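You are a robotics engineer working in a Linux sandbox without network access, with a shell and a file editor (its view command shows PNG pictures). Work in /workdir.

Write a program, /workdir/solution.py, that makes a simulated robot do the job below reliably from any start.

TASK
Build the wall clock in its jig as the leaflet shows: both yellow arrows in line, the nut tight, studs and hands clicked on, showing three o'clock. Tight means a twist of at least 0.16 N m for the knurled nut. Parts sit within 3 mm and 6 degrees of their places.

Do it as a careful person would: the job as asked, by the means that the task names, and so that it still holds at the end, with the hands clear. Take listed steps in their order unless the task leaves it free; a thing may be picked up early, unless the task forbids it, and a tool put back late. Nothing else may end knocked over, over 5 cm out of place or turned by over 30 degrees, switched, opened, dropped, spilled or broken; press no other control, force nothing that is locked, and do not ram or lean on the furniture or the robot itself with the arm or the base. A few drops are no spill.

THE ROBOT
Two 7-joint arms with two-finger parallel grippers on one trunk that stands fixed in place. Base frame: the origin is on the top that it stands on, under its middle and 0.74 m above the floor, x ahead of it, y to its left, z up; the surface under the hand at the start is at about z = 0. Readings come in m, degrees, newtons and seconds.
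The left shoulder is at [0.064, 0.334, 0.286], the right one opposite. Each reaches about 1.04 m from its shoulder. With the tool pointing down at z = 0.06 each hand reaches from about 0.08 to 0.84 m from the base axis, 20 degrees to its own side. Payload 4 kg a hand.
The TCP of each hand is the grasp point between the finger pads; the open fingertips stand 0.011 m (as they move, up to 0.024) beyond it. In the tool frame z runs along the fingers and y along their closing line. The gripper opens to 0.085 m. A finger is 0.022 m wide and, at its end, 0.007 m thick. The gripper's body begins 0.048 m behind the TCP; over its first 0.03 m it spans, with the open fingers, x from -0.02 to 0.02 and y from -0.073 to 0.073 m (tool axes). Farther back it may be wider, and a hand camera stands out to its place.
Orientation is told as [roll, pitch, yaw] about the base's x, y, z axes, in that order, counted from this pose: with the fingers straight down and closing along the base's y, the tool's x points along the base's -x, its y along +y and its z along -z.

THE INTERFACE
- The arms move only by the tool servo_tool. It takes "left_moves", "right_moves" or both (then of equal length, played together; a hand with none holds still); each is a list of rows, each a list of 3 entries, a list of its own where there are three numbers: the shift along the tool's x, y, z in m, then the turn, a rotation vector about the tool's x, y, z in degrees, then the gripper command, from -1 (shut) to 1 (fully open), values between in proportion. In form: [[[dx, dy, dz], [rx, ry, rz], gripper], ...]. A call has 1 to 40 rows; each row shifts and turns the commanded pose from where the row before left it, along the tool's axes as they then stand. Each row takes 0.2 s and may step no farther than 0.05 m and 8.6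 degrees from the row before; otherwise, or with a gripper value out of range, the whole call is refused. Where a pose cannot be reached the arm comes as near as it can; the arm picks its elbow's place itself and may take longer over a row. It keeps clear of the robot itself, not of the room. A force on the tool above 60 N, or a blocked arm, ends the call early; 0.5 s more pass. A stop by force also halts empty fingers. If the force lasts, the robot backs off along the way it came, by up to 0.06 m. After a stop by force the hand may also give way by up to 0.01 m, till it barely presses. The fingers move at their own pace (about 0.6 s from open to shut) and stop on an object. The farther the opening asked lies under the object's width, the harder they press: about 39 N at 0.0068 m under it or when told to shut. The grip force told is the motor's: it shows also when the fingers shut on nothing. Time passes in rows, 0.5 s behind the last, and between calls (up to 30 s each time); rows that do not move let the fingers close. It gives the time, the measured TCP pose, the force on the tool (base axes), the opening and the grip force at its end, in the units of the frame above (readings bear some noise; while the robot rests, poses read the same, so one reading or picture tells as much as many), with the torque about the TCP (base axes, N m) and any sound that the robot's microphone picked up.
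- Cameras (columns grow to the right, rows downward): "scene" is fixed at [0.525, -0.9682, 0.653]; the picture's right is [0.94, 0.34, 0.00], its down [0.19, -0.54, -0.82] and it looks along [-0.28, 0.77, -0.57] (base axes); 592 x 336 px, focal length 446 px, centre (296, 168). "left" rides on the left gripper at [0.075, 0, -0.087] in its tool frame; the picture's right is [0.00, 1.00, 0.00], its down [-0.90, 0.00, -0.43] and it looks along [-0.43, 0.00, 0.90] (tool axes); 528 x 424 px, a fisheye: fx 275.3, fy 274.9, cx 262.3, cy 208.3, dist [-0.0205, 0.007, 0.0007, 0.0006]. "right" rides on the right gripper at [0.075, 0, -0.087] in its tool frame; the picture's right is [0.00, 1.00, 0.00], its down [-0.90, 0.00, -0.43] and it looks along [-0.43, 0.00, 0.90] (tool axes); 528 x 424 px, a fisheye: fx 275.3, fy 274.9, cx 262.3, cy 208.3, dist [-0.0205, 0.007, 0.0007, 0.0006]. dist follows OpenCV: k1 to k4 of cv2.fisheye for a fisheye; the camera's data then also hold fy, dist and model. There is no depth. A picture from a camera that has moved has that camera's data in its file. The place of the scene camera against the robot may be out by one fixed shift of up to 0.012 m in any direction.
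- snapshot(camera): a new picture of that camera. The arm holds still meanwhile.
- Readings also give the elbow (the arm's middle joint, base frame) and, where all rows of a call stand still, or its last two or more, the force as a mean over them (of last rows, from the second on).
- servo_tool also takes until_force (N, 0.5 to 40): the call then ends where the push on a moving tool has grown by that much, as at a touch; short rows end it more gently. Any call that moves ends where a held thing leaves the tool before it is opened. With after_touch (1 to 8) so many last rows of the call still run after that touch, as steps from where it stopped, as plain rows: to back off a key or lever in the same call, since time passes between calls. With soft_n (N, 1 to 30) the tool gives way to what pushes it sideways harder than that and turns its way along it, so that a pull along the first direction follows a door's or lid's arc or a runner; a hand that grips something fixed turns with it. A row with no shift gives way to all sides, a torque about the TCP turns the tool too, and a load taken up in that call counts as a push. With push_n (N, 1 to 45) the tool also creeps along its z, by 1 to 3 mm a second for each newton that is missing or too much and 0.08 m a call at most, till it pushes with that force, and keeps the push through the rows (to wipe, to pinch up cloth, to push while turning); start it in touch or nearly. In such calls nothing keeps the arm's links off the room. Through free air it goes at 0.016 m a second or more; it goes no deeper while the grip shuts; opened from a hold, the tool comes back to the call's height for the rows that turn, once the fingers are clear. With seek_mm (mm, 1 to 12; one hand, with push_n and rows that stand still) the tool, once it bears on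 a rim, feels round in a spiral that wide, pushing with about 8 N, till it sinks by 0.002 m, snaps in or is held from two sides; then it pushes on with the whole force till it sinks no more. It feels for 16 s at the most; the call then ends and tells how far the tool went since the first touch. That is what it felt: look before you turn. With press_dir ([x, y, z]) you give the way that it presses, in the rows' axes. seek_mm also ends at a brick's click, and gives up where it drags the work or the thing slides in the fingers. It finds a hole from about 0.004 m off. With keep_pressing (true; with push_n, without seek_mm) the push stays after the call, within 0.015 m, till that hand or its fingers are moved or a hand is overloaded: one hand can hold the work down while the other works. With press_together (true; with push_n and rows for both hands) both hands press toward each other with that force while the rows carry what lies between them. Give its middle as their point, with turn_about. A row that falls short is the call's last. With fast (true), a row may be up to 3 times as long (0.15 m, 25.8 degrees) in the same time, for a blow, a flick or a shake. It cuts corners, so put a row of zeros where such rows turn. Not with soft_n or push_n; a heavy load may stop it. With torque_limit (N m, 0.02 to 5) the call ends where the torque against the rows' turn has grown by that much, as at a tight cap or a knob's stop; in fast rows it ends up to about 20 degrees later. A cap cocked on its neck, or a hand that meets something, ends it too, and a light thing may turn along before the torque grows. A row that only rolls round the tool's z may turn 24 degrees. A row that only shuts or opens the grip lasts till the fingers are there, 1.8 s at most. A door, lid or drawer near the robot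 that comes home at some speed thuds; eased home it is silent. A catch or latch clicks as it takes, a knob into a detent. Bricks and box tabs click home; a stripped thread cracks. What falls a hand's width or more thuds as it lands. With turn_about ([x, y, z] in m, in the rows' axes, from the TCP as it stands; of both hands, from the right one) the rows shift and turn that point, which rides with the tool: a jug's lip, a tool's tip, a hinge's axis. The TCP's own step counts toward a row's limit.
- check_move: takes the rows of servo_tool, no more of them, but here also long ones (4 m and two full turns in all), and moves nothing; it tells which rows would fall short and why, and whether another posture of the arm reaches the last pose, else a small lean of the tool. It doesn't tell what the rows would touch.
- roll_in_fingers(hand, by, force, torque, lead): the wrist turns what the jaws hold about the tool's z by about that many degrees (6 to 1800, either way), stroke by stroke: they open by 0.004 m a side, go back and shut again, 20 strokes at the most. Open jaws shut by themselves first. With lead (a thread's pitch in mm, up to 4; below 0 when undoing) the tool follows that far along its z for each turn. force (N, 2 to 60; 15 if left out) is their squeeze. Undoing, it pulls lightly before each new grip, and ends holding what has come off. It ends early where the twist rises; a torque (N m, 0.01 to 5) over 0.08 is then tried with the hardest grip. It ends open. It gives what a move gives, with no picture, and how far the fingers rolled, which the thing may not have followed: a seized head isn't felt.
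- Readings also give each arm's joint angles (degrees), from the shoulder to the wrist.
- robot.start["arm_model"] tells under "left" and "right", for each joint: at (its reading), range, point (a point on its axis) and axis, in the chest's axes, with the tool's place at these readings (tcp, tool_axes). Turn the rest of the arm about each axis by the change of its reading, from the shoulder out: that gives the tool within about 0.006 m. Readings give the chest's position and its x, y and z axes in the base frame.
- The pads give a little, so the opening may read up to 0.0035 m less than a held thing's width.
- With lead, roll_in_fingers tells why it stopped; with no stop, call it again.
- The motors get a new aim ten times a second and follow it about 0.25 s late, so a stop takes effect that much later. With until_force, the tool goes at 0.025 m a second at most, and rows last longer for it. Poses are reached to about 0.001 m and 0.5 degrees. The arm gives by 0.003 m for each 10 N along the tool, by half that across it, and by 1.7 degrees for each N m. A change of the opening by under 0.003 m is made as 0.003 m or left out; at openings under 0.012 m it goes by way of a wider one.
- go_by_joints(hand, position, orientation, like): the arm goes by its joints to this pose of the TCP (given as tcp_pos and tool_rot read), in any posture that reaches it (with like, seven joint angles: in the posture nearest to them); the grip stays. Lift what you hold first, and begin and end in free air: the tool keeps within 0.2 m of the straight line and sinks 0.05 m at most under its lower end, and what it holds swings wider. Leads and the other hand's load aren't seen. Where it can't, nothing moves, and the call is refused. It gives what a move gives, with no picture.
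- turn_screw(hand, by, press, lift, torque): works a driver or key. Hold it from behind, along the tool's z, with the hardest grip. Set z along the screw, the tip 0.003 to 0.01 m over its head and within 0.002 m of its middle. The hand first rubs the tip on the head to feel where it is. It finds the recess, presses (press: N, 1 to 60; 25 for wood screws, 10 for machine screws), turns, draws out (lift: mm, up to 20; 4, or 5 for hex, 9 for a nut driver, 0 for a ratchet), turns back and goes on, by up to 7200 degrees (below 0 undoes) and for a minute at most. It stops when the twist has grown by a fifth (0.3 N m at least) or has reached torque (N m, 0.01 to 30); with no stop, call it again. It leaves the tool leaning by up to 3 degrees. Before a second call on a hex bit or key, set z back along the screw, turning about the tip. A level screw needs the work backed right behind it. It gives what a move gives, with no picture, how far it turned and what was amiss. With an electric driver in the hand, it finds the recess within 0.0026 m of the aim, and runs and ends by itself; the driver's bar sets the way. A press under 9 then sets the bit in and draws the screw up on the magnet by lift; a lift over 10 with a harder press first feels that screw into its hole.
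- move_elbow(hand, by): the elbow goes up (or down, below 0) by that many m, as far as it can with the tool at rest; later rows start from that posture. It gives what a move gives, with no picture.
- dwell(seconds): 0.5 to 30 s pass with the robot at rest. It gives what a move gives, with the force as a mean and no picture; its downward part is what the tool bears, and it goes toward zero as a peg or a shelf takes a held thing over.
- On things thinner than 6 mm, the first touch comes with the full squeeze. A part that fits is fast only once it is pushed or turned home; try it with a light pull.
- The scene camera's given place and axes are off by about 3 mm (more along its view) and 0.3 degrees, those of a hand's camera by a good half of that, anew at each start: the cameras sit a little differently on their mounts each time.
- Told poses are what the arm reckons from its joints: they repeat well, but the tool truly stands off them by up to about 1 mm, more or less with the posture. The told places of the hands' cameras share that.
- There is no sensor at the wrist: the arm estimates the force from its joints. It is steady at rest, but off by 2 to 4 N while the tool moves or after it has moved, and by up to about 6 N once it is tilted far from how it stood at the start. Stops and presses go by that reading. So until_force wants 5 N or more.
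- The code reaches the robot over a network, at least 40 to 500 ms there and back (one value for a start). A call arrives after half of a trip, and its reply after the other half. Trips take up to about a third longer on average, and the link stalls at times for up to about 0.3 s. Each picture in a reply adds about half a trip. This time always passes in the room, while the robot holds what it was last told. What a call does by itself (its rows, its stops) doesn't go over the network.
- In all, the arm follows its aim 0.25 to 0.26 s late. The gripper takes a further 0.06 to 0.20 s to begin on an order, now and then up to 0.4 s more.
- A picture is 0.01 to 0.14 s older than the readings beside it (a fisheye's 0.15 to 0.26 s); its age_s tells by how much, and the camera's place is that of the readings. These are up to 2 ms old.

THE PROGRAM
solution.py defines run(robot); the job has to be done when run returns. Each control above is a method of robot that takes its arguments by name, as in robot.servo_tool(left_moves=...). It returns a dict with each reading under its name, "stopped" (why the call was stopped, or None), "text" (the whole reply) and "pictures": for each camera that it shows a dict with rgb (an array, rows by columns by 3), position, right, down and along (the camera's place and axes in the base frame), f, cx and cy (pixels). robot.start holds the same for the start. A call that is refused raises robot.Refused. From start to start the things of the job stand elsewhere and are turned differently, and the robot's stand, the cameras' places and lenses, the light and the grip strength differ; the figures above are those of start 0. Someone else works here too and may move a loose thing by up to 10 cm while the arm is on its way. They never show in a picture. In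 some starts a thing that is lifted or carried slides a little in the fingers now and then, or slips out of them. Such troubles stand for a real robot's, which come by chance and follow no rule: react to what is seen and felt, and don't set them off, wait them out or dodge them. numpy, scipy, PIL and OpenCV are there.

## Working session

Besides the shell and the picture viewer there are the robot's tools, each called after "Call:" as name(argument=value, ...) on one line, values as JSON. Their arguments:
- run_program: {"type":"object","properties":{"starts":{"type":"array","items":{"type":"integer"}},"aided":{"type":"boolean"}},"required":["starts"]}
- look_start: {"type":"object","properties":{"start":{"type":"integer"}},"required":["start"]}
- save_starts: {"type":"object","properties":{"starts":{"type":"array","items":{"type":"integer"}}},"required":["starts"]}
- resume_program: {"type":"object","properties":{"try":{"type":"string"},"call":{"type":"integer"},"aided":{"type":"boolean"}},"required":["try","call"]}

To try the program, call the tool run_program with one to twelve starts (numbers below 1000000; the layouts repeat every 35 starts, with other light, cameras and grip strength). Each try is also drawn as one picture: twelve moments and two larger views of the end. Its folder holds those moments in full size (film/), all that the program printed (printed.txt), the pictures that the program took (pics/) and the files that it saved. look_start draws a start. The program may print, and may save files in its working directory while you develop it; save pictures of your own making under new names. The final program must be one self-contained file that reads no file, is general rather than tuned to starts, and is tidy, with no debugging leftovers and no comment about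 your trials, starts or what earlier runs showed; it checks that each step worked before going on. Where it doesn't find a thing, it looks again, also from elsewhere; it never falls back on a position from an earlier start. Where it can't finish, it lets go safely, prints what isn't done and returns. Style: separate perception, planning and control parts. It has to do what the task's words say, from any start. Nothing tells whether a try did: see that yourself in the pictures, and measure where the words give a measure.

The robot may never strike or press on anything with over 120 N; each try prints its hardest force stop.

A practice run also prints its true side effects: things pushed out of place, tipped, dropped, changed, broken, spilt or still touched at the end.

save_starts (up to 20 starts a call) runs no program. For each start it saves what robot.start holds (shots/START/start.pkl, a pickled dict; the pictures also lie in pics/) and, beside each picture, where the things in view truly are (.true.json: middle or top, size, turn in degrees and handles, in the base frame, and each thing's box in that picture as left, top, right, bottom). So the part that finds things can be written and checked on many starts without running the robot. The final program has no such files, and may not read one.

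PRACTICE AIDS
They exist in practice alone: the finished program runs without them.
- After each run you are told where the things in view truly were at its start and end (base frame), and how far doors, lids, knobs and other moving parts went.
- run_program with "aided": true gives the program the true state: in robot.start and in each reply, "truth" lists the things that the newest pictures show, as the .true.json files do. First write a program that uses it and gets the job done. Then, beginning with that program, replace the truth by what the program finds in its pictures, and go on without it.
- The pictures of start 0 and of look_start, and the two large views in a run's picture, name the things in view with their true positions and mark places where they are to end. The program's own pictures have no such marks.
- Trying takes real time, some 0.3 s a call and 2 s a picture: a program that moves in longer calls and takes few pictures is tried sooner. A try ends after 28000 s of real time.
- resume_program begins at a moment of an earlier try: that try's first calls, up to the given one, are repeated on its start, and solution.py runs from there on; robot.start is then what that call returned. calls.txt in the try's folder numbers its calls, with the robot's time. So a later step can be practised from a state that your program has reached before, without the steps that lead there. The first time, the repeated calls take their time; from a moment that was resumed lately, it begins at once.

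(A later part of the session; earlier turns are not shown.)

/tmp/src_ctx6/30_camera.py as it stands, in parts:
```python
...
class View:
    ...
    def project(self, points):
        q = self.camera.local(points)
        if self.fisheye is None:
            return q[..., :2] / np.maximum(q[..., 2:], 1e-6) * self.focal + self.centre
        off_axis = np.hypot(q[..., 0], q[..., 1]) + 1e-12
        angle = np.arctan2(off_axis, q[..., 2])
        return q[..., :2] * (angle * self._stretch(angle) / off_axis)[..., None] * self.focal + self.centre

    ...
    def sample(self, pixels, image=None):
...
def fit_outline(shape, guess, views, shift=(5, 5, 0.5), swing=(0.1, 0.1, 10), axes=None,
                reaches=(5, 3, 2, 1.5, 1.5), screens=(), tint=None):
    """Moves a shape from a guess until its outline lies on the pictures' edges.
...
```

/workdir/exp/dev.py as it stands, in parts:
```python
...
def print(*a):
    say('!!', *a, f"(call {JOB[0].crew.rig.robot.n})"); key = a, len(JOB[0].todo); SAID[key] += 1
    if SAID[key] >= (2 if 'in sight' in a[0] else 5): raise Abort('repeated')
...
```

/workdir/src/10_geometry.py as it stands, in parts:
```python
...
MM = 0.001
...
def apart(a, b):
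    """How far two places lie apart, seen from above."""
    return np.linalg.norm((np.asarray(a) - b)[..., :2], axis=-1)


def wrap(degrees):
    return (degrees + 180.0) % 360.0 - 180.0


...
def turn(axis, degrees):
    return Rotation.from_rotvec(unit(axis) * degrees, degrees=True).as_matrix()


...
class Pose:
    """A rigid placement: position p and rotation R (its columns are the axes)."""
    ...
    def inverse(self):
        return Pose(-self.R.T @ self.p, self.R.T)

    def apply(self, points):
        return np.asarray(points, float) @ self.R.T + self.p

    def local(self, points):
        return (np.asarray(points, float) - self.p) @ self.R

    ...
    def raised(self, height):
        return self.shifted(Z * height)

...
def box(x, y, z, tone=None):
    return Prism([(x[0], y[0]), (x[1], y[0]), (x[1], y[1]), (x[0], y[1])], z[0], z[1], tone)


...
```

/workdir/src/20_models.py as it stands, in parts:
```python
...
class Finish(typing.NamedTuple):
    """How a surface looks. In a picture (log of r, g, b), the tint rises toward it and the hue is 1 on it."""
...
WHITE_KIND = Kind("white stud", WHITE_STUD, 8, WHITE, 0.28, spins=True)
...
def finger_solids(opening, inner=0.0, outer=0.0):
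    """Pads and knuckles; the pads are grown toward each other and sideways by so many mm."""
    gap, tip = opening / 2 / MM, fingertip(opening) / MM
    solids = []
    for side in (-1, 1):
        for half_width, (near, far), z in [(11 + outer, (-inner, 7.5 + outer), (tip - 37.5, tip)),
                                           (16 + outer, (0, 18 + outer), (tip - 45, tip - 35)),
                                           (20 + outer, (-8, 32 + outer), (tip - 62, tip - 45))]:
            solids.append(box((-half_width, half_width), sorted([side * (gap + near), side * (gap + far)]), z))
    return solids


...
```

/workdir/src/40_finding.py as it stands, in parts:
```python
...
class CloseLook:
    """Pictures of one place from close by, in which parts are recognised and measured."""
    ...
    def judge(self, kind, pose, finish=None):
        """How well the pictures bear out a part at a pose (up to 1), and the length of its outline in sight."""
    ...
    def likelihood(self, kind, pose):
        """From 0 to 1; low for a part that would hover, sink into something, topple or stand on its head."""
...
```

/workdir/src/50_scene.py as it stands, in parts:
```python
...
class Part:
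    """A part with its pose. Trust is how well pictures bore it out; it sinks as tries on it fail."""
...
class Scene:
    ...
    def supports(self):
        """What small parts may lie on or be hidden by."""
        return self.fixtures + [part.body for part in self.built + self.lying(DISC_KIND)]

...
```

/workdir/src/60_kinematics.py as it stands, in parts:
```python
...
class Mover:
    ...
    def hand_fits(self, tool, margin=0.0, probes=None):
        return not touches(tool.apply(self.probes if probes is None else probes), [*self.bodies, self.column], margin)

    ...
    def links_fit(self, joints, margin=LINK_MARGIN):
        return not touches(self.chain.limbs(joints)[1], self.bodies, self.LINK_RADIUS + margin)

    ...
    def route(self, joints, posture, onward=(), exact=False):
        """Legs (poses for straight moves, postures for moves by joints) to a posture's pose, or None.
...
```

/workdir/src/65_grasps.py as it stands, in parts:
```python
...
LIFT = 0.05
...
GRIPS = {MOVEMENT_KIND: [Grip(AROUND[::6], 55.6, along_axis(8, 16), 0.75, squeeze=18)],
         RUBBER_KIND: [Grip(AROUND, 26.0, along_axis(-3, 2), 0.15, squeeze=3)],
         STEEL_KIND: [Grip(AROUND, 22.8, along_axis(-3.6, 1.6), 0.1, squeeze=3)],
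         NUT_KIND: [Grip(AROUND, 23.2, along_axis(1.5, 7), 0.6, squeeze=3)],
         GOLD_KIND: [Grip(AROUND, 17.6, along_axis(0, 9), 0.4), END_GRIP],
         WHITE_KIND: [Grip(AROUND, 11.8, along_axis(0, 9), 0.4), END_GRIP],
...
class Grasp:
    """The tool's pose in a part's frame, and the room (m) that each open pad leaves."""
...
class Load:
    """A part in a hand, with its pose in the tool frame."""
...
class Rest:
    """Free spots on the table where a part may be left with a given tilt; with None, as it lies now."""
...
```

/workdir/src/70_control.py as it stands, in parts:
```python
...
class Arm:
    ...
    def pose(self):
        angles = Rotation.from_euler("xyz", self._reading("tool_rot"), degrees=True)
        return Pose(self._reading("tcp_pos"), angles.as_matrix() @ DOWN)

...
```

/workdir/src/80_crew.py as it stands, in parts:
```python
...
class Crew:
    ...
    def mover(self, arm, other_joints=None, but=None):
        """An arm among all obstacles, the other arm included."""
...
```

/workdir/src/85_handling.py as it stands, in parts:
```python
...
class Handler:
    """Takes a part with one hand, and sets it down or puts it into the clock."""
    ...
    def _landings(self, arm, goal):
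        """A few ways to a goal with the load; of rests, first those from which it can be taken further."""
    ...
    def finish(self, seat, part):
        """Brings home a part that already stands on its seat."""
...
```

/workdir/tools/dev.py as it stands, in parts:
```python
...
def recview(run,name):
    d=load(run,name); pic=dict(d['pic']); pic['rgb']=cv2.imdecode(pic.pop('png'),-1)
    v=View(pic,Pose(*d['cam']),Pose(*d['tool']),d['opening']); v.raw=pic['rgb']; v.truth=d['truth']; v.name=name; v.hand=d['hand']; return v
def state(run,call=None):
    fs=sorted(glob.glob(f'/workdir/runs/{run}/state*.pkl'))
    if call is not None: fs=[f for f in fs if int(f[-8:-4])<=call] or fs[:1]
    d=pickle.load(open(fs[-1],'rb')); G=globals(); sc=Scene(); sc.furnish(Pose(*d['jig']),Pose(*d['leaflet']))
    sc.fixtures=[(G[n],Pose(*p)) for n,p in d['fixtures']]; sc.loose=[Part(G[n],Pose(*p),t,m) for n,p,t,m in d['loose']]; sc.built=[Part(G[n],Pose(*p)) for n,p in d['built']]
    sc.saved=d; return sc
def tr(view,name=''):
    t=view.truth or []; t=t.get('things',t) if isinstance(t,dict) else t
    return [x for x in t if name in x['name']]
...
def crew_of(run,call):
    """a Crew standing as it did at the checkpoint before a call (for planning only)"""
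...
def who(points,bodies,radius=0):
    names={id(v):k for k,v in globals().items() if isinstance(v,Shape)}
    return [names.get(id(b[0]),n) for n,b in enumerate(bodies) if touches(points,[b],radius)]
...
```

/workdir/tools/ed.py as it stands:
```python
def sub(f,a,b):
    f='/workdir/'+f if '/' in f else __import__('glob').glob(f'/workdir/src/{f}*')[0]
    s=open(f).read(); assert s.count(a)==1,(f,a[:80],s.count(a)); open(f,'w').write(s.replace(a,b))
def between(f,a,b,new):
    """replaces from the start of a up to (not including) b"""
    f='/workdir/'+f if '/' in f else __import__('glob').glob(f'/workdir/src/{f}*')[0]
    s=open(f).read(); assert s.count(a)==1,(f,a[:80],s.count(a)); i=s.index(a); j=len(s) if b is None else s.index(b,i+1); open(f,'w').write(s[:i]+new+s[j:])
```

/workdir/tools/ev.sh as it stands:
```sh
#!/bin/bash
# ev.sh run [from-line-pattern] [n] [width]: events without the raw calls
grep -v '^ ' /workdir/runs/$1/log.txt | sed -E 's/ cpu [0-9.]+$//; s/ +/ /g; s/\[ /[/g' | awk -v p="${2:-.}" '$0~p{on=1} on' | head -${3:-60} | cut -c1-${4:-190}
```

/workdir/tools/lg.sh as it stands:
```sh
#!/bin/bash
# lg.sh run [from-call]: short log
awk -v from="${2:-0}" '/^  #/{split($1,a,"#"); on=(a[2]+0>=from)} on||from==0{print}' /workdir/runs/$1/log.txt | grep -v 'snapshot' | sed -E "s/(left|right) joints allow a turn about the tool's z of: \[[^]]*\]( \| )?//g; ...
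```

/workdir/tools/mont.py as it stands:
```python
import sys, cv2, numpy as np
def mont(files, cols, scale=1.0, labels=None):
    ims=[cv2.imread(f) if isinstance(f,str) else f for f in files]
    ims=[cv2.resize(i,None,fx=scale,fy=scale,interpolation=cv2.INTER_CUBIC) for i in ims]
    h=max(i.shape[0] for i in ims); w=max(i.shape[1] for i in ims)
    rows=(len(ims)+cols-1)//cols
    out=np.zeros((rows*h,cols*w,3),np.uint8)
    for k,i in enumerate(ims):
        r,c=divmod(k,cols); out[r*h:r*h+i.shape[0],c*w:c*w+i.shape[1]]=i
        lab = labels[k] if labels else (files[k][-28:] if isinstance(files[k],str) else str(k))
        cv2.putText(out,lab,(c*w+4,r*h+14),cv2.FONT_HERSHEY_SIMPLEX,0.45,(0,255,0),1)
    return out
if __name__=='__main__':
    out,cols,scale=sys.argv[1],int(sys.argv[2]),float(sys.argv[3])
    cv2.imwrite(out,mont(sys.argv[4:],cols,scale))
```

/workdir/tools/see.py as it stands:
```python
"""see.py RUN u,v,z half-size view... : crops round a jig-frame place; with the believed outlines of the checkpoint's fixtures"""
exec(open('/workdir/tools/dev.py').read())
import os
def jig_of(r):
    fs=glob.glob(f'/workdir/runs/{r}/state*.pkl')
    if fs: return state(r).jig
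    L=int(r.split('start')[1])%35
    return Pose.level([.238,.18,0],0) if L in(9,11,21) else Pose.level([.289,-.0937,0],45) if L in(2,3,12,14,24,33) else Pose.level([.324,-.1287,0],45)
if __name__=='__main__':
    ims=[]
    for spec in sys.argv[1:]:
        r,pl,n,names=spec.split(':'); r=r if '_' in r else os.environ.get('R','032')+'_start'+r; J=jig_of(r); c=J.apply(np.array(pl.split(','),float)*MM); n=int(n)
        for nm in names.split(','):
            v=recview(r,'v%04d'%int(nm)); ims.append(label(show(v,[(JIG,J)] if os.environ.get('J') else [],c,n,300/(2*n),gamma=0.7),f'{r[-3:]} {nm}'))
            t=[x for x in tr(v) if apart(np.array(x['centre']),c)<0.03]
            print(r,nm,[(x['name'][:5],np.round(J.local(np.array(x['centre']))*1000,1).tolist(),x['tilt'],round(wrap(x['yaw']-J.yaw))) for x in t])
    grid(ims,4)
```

View /workdir/v/a.png

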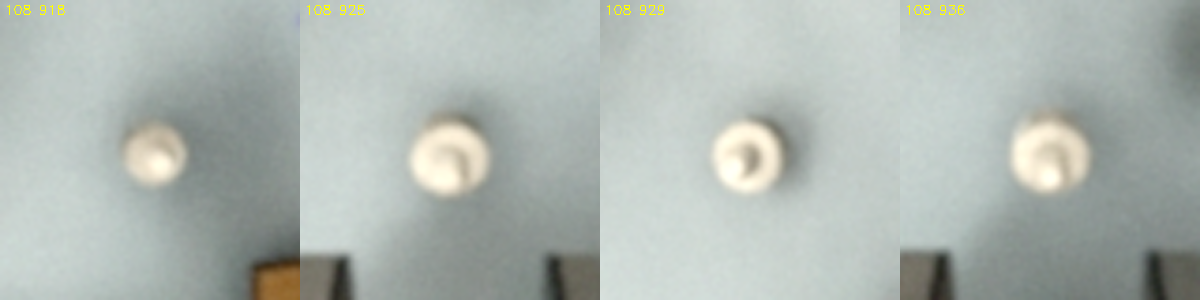

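```bash
cd /workdir; cat > /tmp/t1.py <<'E'
exec(open('/workdir/tools/dev.py').read())
r='032_start108'; sc=state(r,904); J=sc.jig
for names in (('v0918','v0921'),('v0929','v0932'),('v0940','v0943'),('v1152','v1155'),('v0925',),('v0936',)):
    try: vs=[recview(r,n) for n in names]
    except Exception as e: print(names,e); continue
    look=CloseLook(vs,sc.supports()); k=WHITE_KIND; out=[]
    for tilt,z in ((0,6.5),(180,9)):
        p=Pose(J.apply(np.array([-148.4,-92.6,z])*MM),turn(Y,tilt))
        for tint in (k.finish.tint,None):
            q=fit_outline(k.shape,p,vs,(2,2,3 if len(vs)>1 else .1),(.1,.1,12),reaches=(3,2.5,2,1.5,1.5),tint=tint).pose
            f=look.judge(k,q,Finish(tint,k.finish.hue)); out.append(f"t{tilt} {'T' if tint else '-'} z{q.p[2]*1000:.1f} s{f.score:.2f} L{f.length:.0f} lk{look.likelihood(k,q):.2f}")
    print(names[0],' | '.join(out))
v=recview(r,'v0929'); c=v.project(J.apply(np.array([-148.4,-92.6,9])*MM)); print(v.sample(np.array([c+[-4,-4],c+[14,0],c+[-14,0]])))
E
OMP_NUM_THREADS=1 python3 /tmp/t1.py; sed -n 1,36p src/40_finding.py
```

```text
v0918 t0 T z7.3 s0.50 L80 lk0.92 | t0 - z7.8 s0.46 L80 lk0.84 | t180 T z9.8 s0.37 L90 lk0.75 | t180 - z9.7 s0.57 L90 lk0.76
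v0929 t0 T z8.1 s0.34 L81 lk0.75 | t0 - z7.6 s0.44 L81 lk0.88 | t180 T z10.0 s0.21 L88 lk0.71 | t180 - z10.4 s0.53 L89 lk0.64
v0940 t0 T z7.7 s0.33 L81 lk0.85 | t0 - z7.8 s0.34 L81 lk0.82 | t180 T z9.4 s0.24 L89 lk0.78 | t180 - z9.8 s0.52 L89 lk0.74
v1152 t0 T z7.8 s0.35 L81 lk0.83 | t0 - z7.9 s0.36 L82 lk0.79 | t180 T z9.6 s0.38 L89 lk0.77 | t180 - z9.6 s0.52 L89 lk0.77
v0925 t0 T z6.5 s0.08 L80 lk1.00 | t0 - z6.5 s0.05 L80 lk1.00 | t180 T z9.0 s0.31 L88 lk0.80 | t180 - z9.0 s0.55 L88 lk0.80
v0936 t0 T z6.5 s0.10 L80 lk1.00 | t0 - z6.5 s0.07 L80 lk1.00 | t180 T z9.0 s0.45 L88 lk0.80 | t180 - z9.0 s0.53 L88 lk0.80
[[0.8931735  0.84204584 0.7245526 ]
 [0.4084898  0.44040427 0.42274344]
 [0.61801416 0.6561998  0.64123017]]


# ======================================================================================
# Perception: finding things
# ======================================================================================

COMPASS = np.array([direction(angle) for angle in range(0, 360, 45)])


def edge_field(colour, finish, blur):
    """Edges beside a hue as complex numbers of size 0 to 1: up the tint, or with doubled angle for any step."""
    rise_y, rise_x = np.gradient(finish.tint(colour) if finish.tint else colour, axis=(0, 1))
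    field = rise_x + 1j * rise_y
    if not finish.tint:
        field = (field ** 2).sum(-1)
        field /= np.sqrt(np.abs(field)) + 1e-9
    size = np.abs(field).astype(np.float32)
    field /= np.sqrt(size ** 2 + (0.7 * cv2.dilate(size, np.ones((7, 7), np.uint8))) ** 2 + 0.04 ** 2) / 1.22
    if finish.hue:
        field *= cv2.dilate(cv2.blur(finish.hue(colour).astype(np.float32), (2, 2)), np.ones((5, 5), np.uint8))
    return cv2.GaussianBlur(np.dstack([field.real, field.imag]).astype(np.float32), (0, 0), blur)


def edge_template(inward, finish):
    """What the edge field holds on an outline with these inward normals."""
    angles = np.arctan2(inward[:, 1], inward[:, 0]) * (1 if finish.tint else 2)
    return np.c_[np.cos(angles), np.sin(angles)]


def colour_gap(first, second):
    """How different two colours look; a change of hue counts for more than one of shade."""
    shade = (first - second).mean(-1)
    return np.hypot(shade, 3.0 * np.linalg.norm(first - second - shade[..., None], axis=-1))


def correlate(field, offsets, template, low, high):
```

```bash
cd /workdir; sed -n 13,20p tools/see.py | cut -c1-330; for s in 105 109 112 116; do echo "-- $s"; tools/ev.sh 032_start$s '== hour' 60 120 | grep -E '^(==|!!|> (load|move|onseat))' | grep -v END | cut -c1-120; done
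```

```text
        for nm in names.split(','):
            v=recview(r,'v%04d'%int(nm)); ims.append(label(show(v,[(JIG,J)] if os.environ.get('J') else [],c,n,300/(2*n),gamma=0.7),f'{r[-3:]} {nm}'))
            t=[x for x in tr(v) if apart(np.array(x['centre']),c)<0.03]
            print(r,nm,[(x['name'][:5],np.round(J.local(np.array(x['centre']))*1000,1).tolist(),x['tilt'],round(wrap(x['yaw']-J.yaw))) for x in t])
    grid(ims,4)
-- 105
== hour hand t=1853 call 943
> move hour hand@[-55.6 -157.8 18. ] tilt 0 yaw -95.4 tr 0.78 -> hour hand left cost 0.8 slant 0 spare 6.0 w 14.0
> load v0954 hour hand score 0.61 shift [-0.6 0. 0. ] turn [0. 0.1 0.1]
== minute hand t=1876 call 958
> move minute hand@[-7.6 -186.1 20.3] tilt 11 yaw -90.1 tr 0.73 -> minute hand right cost 1.5 slant 0 spare 6.0 w 14.0
> load v0972 minute hand score 0.13 shift [0.5 -0.4 0. ] turn [0. -0. -0.9]
!! The clock is built. (call 979)
-- 109
== hour hand t=1768 call 872
> move hour hand@[-57.9 -155.2 17.9] tilt 0 yaw -90.0 tr 0.74 -> hour hand right cost 0.6 slant 0 spare 6.0 w 14.0
> load v0883 hour hand score 0.00 shift [0.5 -0.1 -0. ] turn [-0. -0.2 0.5]
== minute hand t=1796 call 889
> move minute hand@[-27.7 -180.8 17.9] tilt 0 yaw -80.6 tr 0.73 -> minute hand right cost 0.8 slant 0 spare 6.0 w 14.0
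> load v0901 minute hand score 0.54 shift [0.6 -1.1 -0.1] turn [-0. 0.2 1.8]
!! The clock is built. (call 906)
-- 112
== hour hand t=1903 call 803
> move hour hand@[-55.4 -156.6 18.1] tilt 0 yaw -90.3 tr 0.75 -> hour hand right cost 0.6 slant 0 spare 6.0 w 14.0
> load v0814 hour hand score 0.58 shift [0.5 0.1 0. ] turn [-0. 0.4 0.9]
== minute hand t=1932 call 818
> move minute hand@[-11.6 -146. 18.1] tilt 0 yaw -85.3 tr 0.79 -> minute hand right cost 0.8 slant 0 spare 6.0 w 14.0
> load v0829 minute hand score 0.53 shift [0.3 -0.1 -0.1] turn [0. 0.8 -2.2]
!! The clock is built. (call 834)
-- 116
== hour hand t=2179 call 970
> move hour hand@[-48.6 -172.1 11. ] tilt 24 yaw -84.6 tr 0.73 -> hour hand right cost 1.8 slant 0 spare 6.0 w 14.0
> load v0984 hour hand score 0.53 shift [-0.6 -0.1 -0. ] turn [0. -1.3 0.7]
== minute hand t=2214 call 988
> move minute hand@[-15.5 -157.5 18.1] tilt 0 yaw -90.0 tr 0.71 -> minute hand right cost 0.9 slant 0 spare 6.0 w 14.0
> load v0999 minute hand score 0.62 shift [0.1 -0.1 -0.1] turn [0. 0.3 0.4]
!! The clock is built. (call 1005)
```

```bash
cd /workdir; cat > /tmp/t2.py <<'E'
exec(open('/workdir/tools/dev.py').read())
import re
for s,first in ((105,943),(109,872),(112,803),(116,970)):
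    r=f'032_start{s}'; J=state(r).jig
    for f in sorted(glob.glob(f'runs/{r}/v*.pkl')):
        n=int(f[-8:-4])
        if n<first: continue
        v=recview(r,f'v{n:04d}')
        t=[x for x in tr(v) if any(w in x['name'] for w in('hour','minute','disc')) ]
        print(s,n,'tool',np.round(wrap(v.tool.yaw-J.yaw),1),[(x['name'][:4],np.round(J.local(np.array(x['centre']))*1000).astype(int).tolist()[2],x['tilt'],round(wrap(x['yaw']-J.yaw+90),1)) for x in t])
E
OMP_NUM_THREADS=1 python3 /tmp/t2.py | tr -d "'"; tools/lg.sh 032_start112 829 150 | grep '#' | head -6
```

```text
105 947 tool -95.3 [(pour, 59, 0, -2.9), (hour, 22, 0, -5.9), (minu, 18, 11, -89.9), (gold, 67, 0, -115.9), (whit, 67, 0, -139.9), (whit, 67, 0, -58.9), (gold, 67, 0, -118.9), (whit, 67, 0, -3.9), (whit, 67, 0, 7.1), (gold, 67, 1, -86.9), (whit, 67, 1, -67.9), (whit, 67, 0, -16.9)]
105 954 tool -93.2 [(pour, 59, 0, -2.9), (hour, 109, 1, -2.9), (minu, 18, 11, -89.9), (gold, 67, 0, -115.9), (whit, 67, 0, -139.9), (whit, 67, 0, -58.9), (gold, 67, 0, -118.9), (whit, 67, 0, -3.9), (whit, 67, 0, 7.1), (gold, 67, 1, -86.9), (whit, 67, 1, -67.9), (whit, 67, 0, -16.9)]
105 964 tool -105.4 [(pour, 59, 0, -1.9), (hour, 80, 0, -1.9), (minu, 18, 11, -89.9), (gold, 67, 0, -115.9), (whit, 67, 0, -139.9), (whit, 67, 0, -58.9), (gold, 67, 0, -118.9), (whit, 67, 0, -3.9), (whit, 67, 0, 7.1), (gold, 67, 1, -85.9), (whit, 67, 1, -67.9), (whit, 67, 0, -16.9)]
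105 972 tool -17.8 [(pour, 59, 0, -1.9), (hour, 80, 0, -1.9), (minu, 109, 8, 2.1), (gold, 67, 0, -115.9), (whit, 67, 0, -139.9), (whit, 67, 0, -58.9), (gold, 67, 0, -118.9), (whit, 67, 0, -3.9), (whit, 67, 0, 7.1), (gold, 67, 1, -85.9), (whit, 67, 1, -67.9), (whit, 67, 0, -16.9)]
105 982 tool -57.7 [(pour, 59, 0, -0.9), (hour, 80, 0, -0.9), (minu, 88, 0, 4.1), (gold, 67, 0, -114.9), (whit, 67, 0, -138.9), (whit, 67, 0, -57.9), (gold, 67, 0, -117.9), (whit, 67, 0, -2.9), (whit, 67, 0, 8.1), (gold, 67, 1, -84.9), (whit, 67, 1, -66.9), (whit, 67, 0, -15.9)]
109 876 tool -105.1 [(pour, 59, 0, -1.0), (hour, 22, 0, -0.0), (minu, 22, 0, -81.0), (gold, 67, 1, -88.0), (whit, 67, 0, 115.0), (whit, 67, 0, -70.0), (gold, 67, 1, 28.0), (whit, 67, 1, -158.0), (whit, 67, 0, 144.0), (gold, 67, 0, -122.0), (whit, 67, 1, -86.0), (whit, 67, 1, -107.0)]
109 883 tool -106.5 [(pour, 59, 0, -1.0), (hour, 110, 2, 5.0), (minu, 22, 0, -81.0), (gold, 67, 1, -88.0), (whit, 67, 0, 115.0), (whit, 67, 0, -70.0), (gold, 67, 1, 28.0), (whit, 67, 1, -158.0), (whit, 67, 0, 144.0), (gold, 67, 0, -122.0), (whit, 67, 1, -86.0), (whit, 67, 1, -107.0)]
109 893 tool -95.9 [(pour, 59, 0, -1.0), (hour, 80, 0, 4.0), (minu, 22, 0, -81.0), (gold, 67, 1, -88.0), (whit, 67, 0, 115.0), (whit, 67, 0, -70.0), (gold, 67, 1, 28.0), (whit, 67, 1, -158.0), (whit, 67, 0, 144.0), (gold, 67, 0, -122.0), (whit, 67, 1, -107.0), (gold, 67, 3, 112.0)]
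109 901 tool -17.2 [(pour, 59, 0, -1.0), (hour, 80, 0, 4.0), (minu, 111, 1, -5.0), (gold, 67, 1, -88.0), (whit, 67, 0, 115.0), (whit, 67, 0, -70.0), (gold, 67, 1, 28.0), (whit, 67, 1, -158.0), (whit, 67, 0, 144.0), (gold, 67, 0, -122.0), (whit, 67, 1, -86.0), (whit, 67, 1, -107.0)]
109 909 tool -75.5 [(pour, 59, 0, -1.0), (hour, 80, 0, 4.0), (minu, 88, 0, -2.0), (gold, 67, 0, -88.0), (whit, 67, 0, 115.0), (whit, 67, 0, -70.0), (gold, 67, 1, 28.0), (whit, 67, 1, -158.0), (whit, 67, 0, 144.0), (gold, 67, 0, -122.0), (whit, 67, 0, -86.0), (whit, 67, 1, -107.0)]
112 807 tool -75.3 [(pour, 59, 0, -0.9), (hour, 22, 0, 0.1), (minu, 22, 0, -84.9), (gold, 67, 0, -135.9), (whit, 67, 0, -31.9), (whit, 67, 0, 39.1), (gold, 67, 1, 8.1), (whit, 67, 0, 153.1), (whit, 67, 0, -157.9), (gold, 67, 0, 166.1), (whit, 67, 0, -159.9), (whit, 67, 1, 158.1)]
112 814 tool -75.9 [(pour, 59, 0, -0.9), (hour, 109, 0, -0.9), (minu, 22, 0, -84.9), (gold, 67, 0, -135.9), (whit, 67, 0, -31.9), (whit, 67, 0, 39.1), (gold, 67, 1, 8.1), (whit, 67, 0, 153.1), (whit, 67, 0, -157.9), (gold, 67, 0, 166.1), (whit, 67, 0, -159.9), (whit, 67, 1, 158.1)]
112 822 tool -70.2 [(pour, 59, 0, -0.9), (hour, 80, 0, -1.9), (minu, 22, 0, -84.9), (gold, 67, 0, -136.9), (whit, 67, 0, -31.9), (whit, 67, 0, 39.1), (whit, 67, 0, 153.1), (whit, 67, 0, -157.9), (gold, 67, 0, 165.1), (whit, 67, 0, -159.9), (whit, 67, 1, 158.1), (gold, 67, 0, -81.9)]
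112 829 tool 12.9 [(pour, 59, 0, -0.9), (hour, 80, 0, -1.9), (minu, 111, 1, 1.1), (gold, 67, 0, -136.9), (whit, 67, 0, -31.9), (whit, 67, 0, 39.1), (gold, 67, 1, 8.1), (whit, 67, 0, 153.1), (whit, 67, 0, -157.9), (gold, 67, 0, 165.1), (whit, 67, 0, -159.9), (whit, 67, 1, 158.1)]
112 837 tool 24.2 [(pour, 59, 0, -0.9), (hour, 80, 0, -1.9), (minu, 88, 0, -7.9), (gold, 67, 0, -136.9), (whit, 67, 0, -31.9), (whit, 67, 0, 39.1), (gold, 67, 1, 8.1), (whit, 67, 0, 153.1), (whit, 67, 0, -157.9), (gold, 67, 0, 166.1), (whit, 67, 0, -159.9), (whit, 67, 1, 158.1)]
116 976 tool -68.4 [(pour, 59, 0, -1.8), (hour, 21, 21, 5.2), (minu, 22, 0, -89.8), (gold, 67, 0, -2.8), (whit, 67, 1, -127.8), (whit, 67, 2, 113.2), (gold, 67, 0, 46.2), (whit, 67, 1, 170.2), (whit, 67, 0, 168.2), (gold, 67, 0, -4.8), (whit, 67, 1, 91.2), (whit, 67, 0, -65.8)]
116 984 tool -75.6 [(pour, 59, 0, -1.8), (hour, 109, 2, -0.8), (minu, 22, 0, -89.8), (gold, 67, 0, -2.8), (whit, 67, 1, -127.8), (whit, 67, 2, 113.2), (gold, 67, 0, 46.2), (whit, 67, 1, 170.2), (whit, 67, 0, 168.2), (gold, 67, 0, -4.8), (whit, 67, 1, 91.2), (whit, 67, 0, -65.8)]
116 992 tool -75.0 [(pour, 59, 0, -1.8), (hour, 80, 0, -0.8), (minu, 22, 0, -89.8), (gold, 67, 0, -2.8), (whit, 67, 1, -127.8), (whit, 67, 2, 113.2), (gold, 67, 0, 46.2), (whit, 67, 1, 170.2), (whit, 67, 0, 168.2), (gold, 67, 0, -4.8), (whit, 67, 1, 91.2), (whit, 67, 0, -65.8)]
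116 999 tool 14.0 [(pour, 59, 0, -1.8), (hour, 80, 0, -0.8), (minu, 110, 0, -0.8), (gold, 67, 0, -2.8), (whit, 67, 1, -127.8), (whit, 67, 2, 113.2), (gold, 67, 0, 46.2), (whit, 67, 1, 170.2), (whit, 67, 0, 168.2), (gold, 67, 0, -4.8), (whit, 67, 1, 91.2), (whit, 67, 0, -65.8)]
116 1009 tool 18.8 [(pour, 59, 0, -1.8), (hour, 80, 0, -0.8), (minu, 88, 0, -1.8), (gold, 67, 0, -2.8), (whit, 67, 1, -127.8), (whit, 67, 2, 112.2), (gold, 67, 0, 46.2), (whit, 67, 1, 169.2), (whit, 67, 0, 167.2), (gold, 67, 0, -4.8), (whit, 67, 1, 91.2), (whit, 67, 0, -66.8)]
 #830 {} t=1953.7 r n=3 p=[ 322. -129. 120.3] r=[-0.2, -0.6, -122.7] F=[1.8, 0.5, 1.2] w=0.0139 g=25.0 
 #831 {'until_force': 18.0} t=1956.7 r n=14 p=[ 322.5 -129.5 109.4] r=[-0.1, -0.5, -122.7] F=[0.2, 0.0, 1.5] w=0.0136 g=24.9 STOP11
 #832 {} t=1958.1 r n=1 p=[ 322.6 -129.4 109.4] r=[-0.1, -0.5, -122.7] F=[0.6, 1.1, 0.3] w=0.0257 g=0.1 
 #833 {} t=1959.6 r n=3 p=[ 322.6 -129.5 154.8] r=[-0.1, -0.4, -122.7] F=[0.4, -1.0, -0.8] w=0.0257 g=0.0 
 #834 go_by_joints {} t=1963.8 r n=0 p=[ 247. -328.4 625.8] r=[11.6, 26.9, -155.8] F=[2.9, -2.1, -1.1] w=0.0257 g=0.0 
 #835 {} t=1968.7 r n=16 p=[ 313.3 -157.6 203. ] r=[0.0, 0.2, -110.9] F=[2.3, 0.2, -1.2] w=0.0257 g=0.0 
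```

```bash
cd /workdir; python3 - <<'E'
exec(open('/workdir/tools/ed.py').read())
sub('20','''        for half_width, (near, far), z in [(11 + outer, (-inner, 7.5 + outer), (tip - 37.5, tip)),
                                           (16 + outer, (0, 18 + outer), (tip - 45, tip - 35)),
                                           (20 + outer, (-8, 32 + outer), (tip - 62, tip - 45))]:
            solids.append(box((-half_width, half_width), sorted([side * (gap + near), side * (gap + far)]), z))''',
'''        for half_width, near, far, z in [(11, -inner, 7.2, (tip - 38, tip)), (7, 0, 13.5, (tip - 38, tip - 6)),
                                         (13.5, 0, 22, (tip - 45, tip - 38)), (20, 0, 32, (tip - 62, tip - 45))]:
            across = sorted([side * (gap + near), side * (gap + far + outer)])
            solids.append(box((-half_width - outer, half_width + outer), across, z))''')
sub('20','"""Pads and knuckles; the pads are grown','"""Pads, their backs and the knuckles, grown')
E
grep -n "Pads, their" src/20_models.py; grep -a -n '^!!' runs/032_start106/log.txt | cut -c1-120 | head -5; tools/ev.sh 032_start106 . 500 170 | grep -B5 -m1 "can't be put"; grep -n "def crew_of" -A14 tools/dev.py | cut -c1-220;  grep -n "^def why" -A12 tools/dev.py | cut -c1-200
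```

```text
163:    """Pads, their backs and the knuckles, grown toward each other and sideways by so many mm."""
279:!! Setback: the fingers missed the white stud. (call 244)
303:!! Setback: the white stud can't be put down as it is held. (call 262)
305:!! Setback: the white stud can't be put down as it is held. (call 263)
307:!! Setback: the white stud can't be put down as it is held. (call 264)
309:!! Setback: the white stud can't be put down as it is held. (call 265)
!! Setback: the fingers missed the white stud. (call 244)
> stock ['v0248', 'v0251'] at [1.4 -116.3 9.4]: ['whit 0.38'] minute hand@[-25.7 -147.7 9.7] tilt 13 yaw -91.3 tr 0.71; white stud@[3.8 -111.6 9. ] tilt 109 yaw -100.3 tr
> search white stud missing 1 spared 1
> move white stud@[3.8 -111.6 9. ] tilt 109 yaw -100.3 tr 0.58 -> rest None right cost 4.8 slant 78 spare 3.5 w 11.8
> confirm v0257 True white stud@[3.5 -111.8 9. ] tilt 109 yaw -99.1 tr 0.58
!! Setback: the white stud can't be put down as it is held. (call 262)
75:def crew_of(run,call):
76-    """a Crew standing as it did at the checkpoint before a call (for planning only)"""
77-    G=globals()
78-    if 'Crew' not in G:
79-        for f in sorted(glob.glob('/workdir/src/[7-9]*.py')): exec(compile(open(f).read(),f,'exec'),G)
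80-    sc=state(run,call); st=dict(start(int(run.split('start')[1])%35))
81-    class R: start=st
82-    cr=Crew(Rig(R),sc)
83-    import re; qs=dict(zip('lr',sc.saved['joints']))
84-    for l in open(f'/workdir/runs/{run}/log.txt'):
85-        m=re.match(r'  #(\d+) ',l)
86-        if m and sc.saved['call']<int(m[1])<=call:
87-            for h,w,q in re.findall(r' ([lr]) n=\d+ .*?w=([\d.]+) .*?q=\[(.*?)\]',l): qs[h]=np.array(q.split(),float); cr.rig.readings[{'l':'left','r':'right'}[h]+'_width']=float(w)
88-    for a,q,m in zip((cr.left,cr.right),qs.values(),sc.saved['mounts']):
89-        T=a.chain.forward(q)[0]; a.mount=Pose(*m)
97:def why(cr,part,goal,spare=0.006,n=8):
98-    pl=GraspPlanner(cr); part.pose=tidy_pose(part.kind,part.pose); gs=sorted(pl._grasps(part,goal,spare),key=lambda g:g[0]); print(len(gs),'grasps')
99-    for arm in cr.arms():
100-        m=cr.planner(arm,but=part); res=collections.Counter()
101-        for c,g in gs:
102-            T=part.pose@g.tool; hit=set().union(*[who(p.apply(g.probes),m.bodies+[m.column]) for p in (T,backed(T,.02),backed(T,.045),T.raised(LIFT))])
103-            if hit: res['hand '+str(hit)]+=1; continue
104-            qs=list(arm.chain.postures(backed(T,STAND_OFF)))
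105-            if not qs: res['no posture']+=1; continue
106-            q=m.posture_for(backed(T,STAND_OFF),[T,T.raised(LIFT)])
107-            if q is None: res['links '+str(who(arm.chain.limbs(qs[0])[1],m.bodies,m.LINK_RADIUS+.008))]+=1; continue
108-            res['ok' if any(pl.landings(m,goal,g,q)) else 'no landing']+=1
109-        print(arm.hand,res.most_common(n),'bodies',len(m.bodies))
```

```bash
cd /workdir; grep -a '^  #26[0-2] ' runs/032_start106/log.txt | cut -c1-200 | sed 's/  */ /g'; cat > /tmp/t3.py <<'E'
exec(open('/workdir/tools/dev.py').read())
r='032_start106'; cr=crew_of(r,262); sc=cr.scene; J=sc.jig; arm=cr.right
sc.loose=[p for p in sc.loose if apart(J.local(p.middle),np.array([3.5,-112,0])*MM)>0.012]
part=Part(WHITE_KIND,J@Pose(np.array([3.5,-111.8,9])*MM,turn(Z,-99.1)@turn(Y,109)))
T=arm.pose.raised(-LIFT); g=Grasp(GRIPS[WHITE_KIND][0],part.pose.inverse()@T,3.5*MM)
arm.load=Load(WHITE_KIND,g,T.inverse()@part.pose); h=Handler(cr); rest=Rest(sc,part,None)
print('spots',len(rest.spots))
L=list(h._landings(arm,rest)); print(len(L)); m=cr.mover(arm)
print('fits now',m.hand_fits(arm.pose),m.links_fit(arm.joints,0),who(arm.pose.apply(m.probes),m.bodies+[m.column]), np.round(arm.joints))
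for c,q,t in L[:3]: print(np.round(q),np.round(J.local(t.p)*1000),m.route(arm.joints,q,[t]) is not None)
E
OMP_NUM_THREADS=1 timeout 500 python3 /tmp/t3.py
```

```text
 #260 servo_tool {'until_force': 6.0} t=480.1 r n=6 p=[ 405.2 -216.4 29.3] r=[-16.5, -29.8, 129.4] F=[0.5, 1.1, -1.3] w=0.0188 g=0.3 q=[-11 44 -3 121 -52 39 1] stopped in row 6 (right hand): t
 #261 servo_tool {} t=481.1 r n=1 p=[ 405.2 -216.4 29.2] r=[-16.5, -29.8, 129.3] F=[0.4, 1.4, -2.1] w=0.0123 g=24.8 q=[-11 44 -3 121 -52 39 1] 
 #262 servo_tool {} t=482.1 r n=2 p=[ 404.4 -216.4 79.9] r=[-16.4, -29.7, 129.3] F=[0.8, 1.4, -2.3] w=0.0123 g=24.8 q=[ -9 36 0 120 -47 46 -6] Traceback (most recent call last):
  File "/tmp/t3.py", line 2, in <module>
    r='032_start106'; cr=crew_of(r,262); sc=cr.scene; J=sc.jig; arm=cr.right
                         ~~~~~~~^^^^^^^
  File "<string>", line 80, in crew_of
  File "<string>", line 57, in state
IndexError: list index out of range
```

```bash
cd /workdir; grep -a -h 'REFUSED' runs/032_*/log.txt | sed -E 's/([0-9]\.[0-9]{2})[0-9]+/\1/g; s/  +/ /g' | cut -c1-420 | awk '{k=substr($0,index($0,"REFUSED"),400)} !s[k]++' | sed -n '1p;$p'; grep -a -h 'REFUSED' runs/0[23]*/log.txt | grep -a -o "'like': \[[^]]*\]" | sed -E 's/\.[0-9]+//g' | sort | uniq -c | sort -rn | head -20; grep -a -h -B3 "out of reach" runs/032_*/log.txt | grep -a '^  #' | sed -E 's/  +/ /g; s/servo_tool //' | cut -c1-170 | awk 'NR%2==0'
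```

```text
 REFUSED go_by_joints it found no way there; nothing moved {'position': [0.24, 0.32, 0.62], 'orientation': [28.94, 1.74, -93.14], 'like': [0.0, -25.0, 0.0, 68.0, 0.0, 108.0, -86.4]}
 REFUSED go_by_joints it found no way there; nothing moved {'position': [0.18, 0.46, 0.62], 'orientation': [1.09, 28.98, -129.78], 'like': [-47.96, -25.0, 0.0, 68.0, 0.0, 108.0, -1.95]}
      3 'like': [83, 55, -22, 81, -117, -76, 10]
      3 'like': [61, -55, 8, 52, -27, 73, 6]
      2 'like': [66, 38, -14, 85, -55, -1, 9]
      1 'like': [94, 46, 0, 111, -76, -35, -150]
      1 'like': [92, 66, -24, 82, 59, 95, -163]
      1 'like': [92, 32, -6, 68, 48, 80, 83]
      1 'like': [90, 38, 15, 105, -51, -7, -148]
      1 'like': [87, 57, -24, 89, 55, 81, 20]
      1 'like': [86, 59, 0, 94, -63, -43, 27]
      1 'like': [82, 55, 0, 85, 85, 28, 61]
      1 'like': [73, 52, -0, 93, -43, -14, -147]
      1 'like': [71, 56, -0, 83, -63, -9, -124]
      1 'like': [46, 17, 0, 91, -6, 9, 39]
      1 'like': [18, -12, -38, 73, 4, 58, 138]
      1 'like': [17, 49, -0, 89, 52, 34, 79]
      1 'like': [0, -25, 0, 68, 0, 108, -86]
      1 'like': [-47, -25, 0, 68, 0, 108, -1]
      1 'like': [-31, 46, 0, 113, -22, 63, -10]
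      1 'like': [-29, 25, -0, 119, 93, -52, -42]
      1 'like': [-28, 48, -24, 121, -7, 51, 151]
 #472 {} t=1228.5 l n=3 p=[245.1 -44.8 132.5] r=[0.2, 1.1, 166.4] F=[-0.5, 1.9, 0.2] w=0.03 g=0.1 q=[ 65 27 1 108 0 45 -51] 
 #1186 {} t=2848.4 l n=17 p=[ 206.8 -230.4 150.3] r=[-4.1, -38.5, 1.4] F=[-1.1, 2.8, 1.4] w=0.0241 g=0.0 q=[91 45 -6 83 50 64 57] 
 #586 snapshot {'camera': 'left'} t=None 
 #588 {} t=1276.3 l n=2 p=[ 61.9 -213.8 115.5] r=[0.2, 20.0, 64.3] F=[-1.2, 1.3, -1.2] w=0.0239 g=0.0 q=[ 82 34 -3 103 -20 28 48] 
 #401 {} t=985.3 r n=3 p=[242.2 253.2 131.9] r=[0.0, -4.0, -111.1] F=[-0.4, -0.2, 0.3] w=0.0291 g=0.0 q=[71 53 -2 56 2 75 -4] 
```

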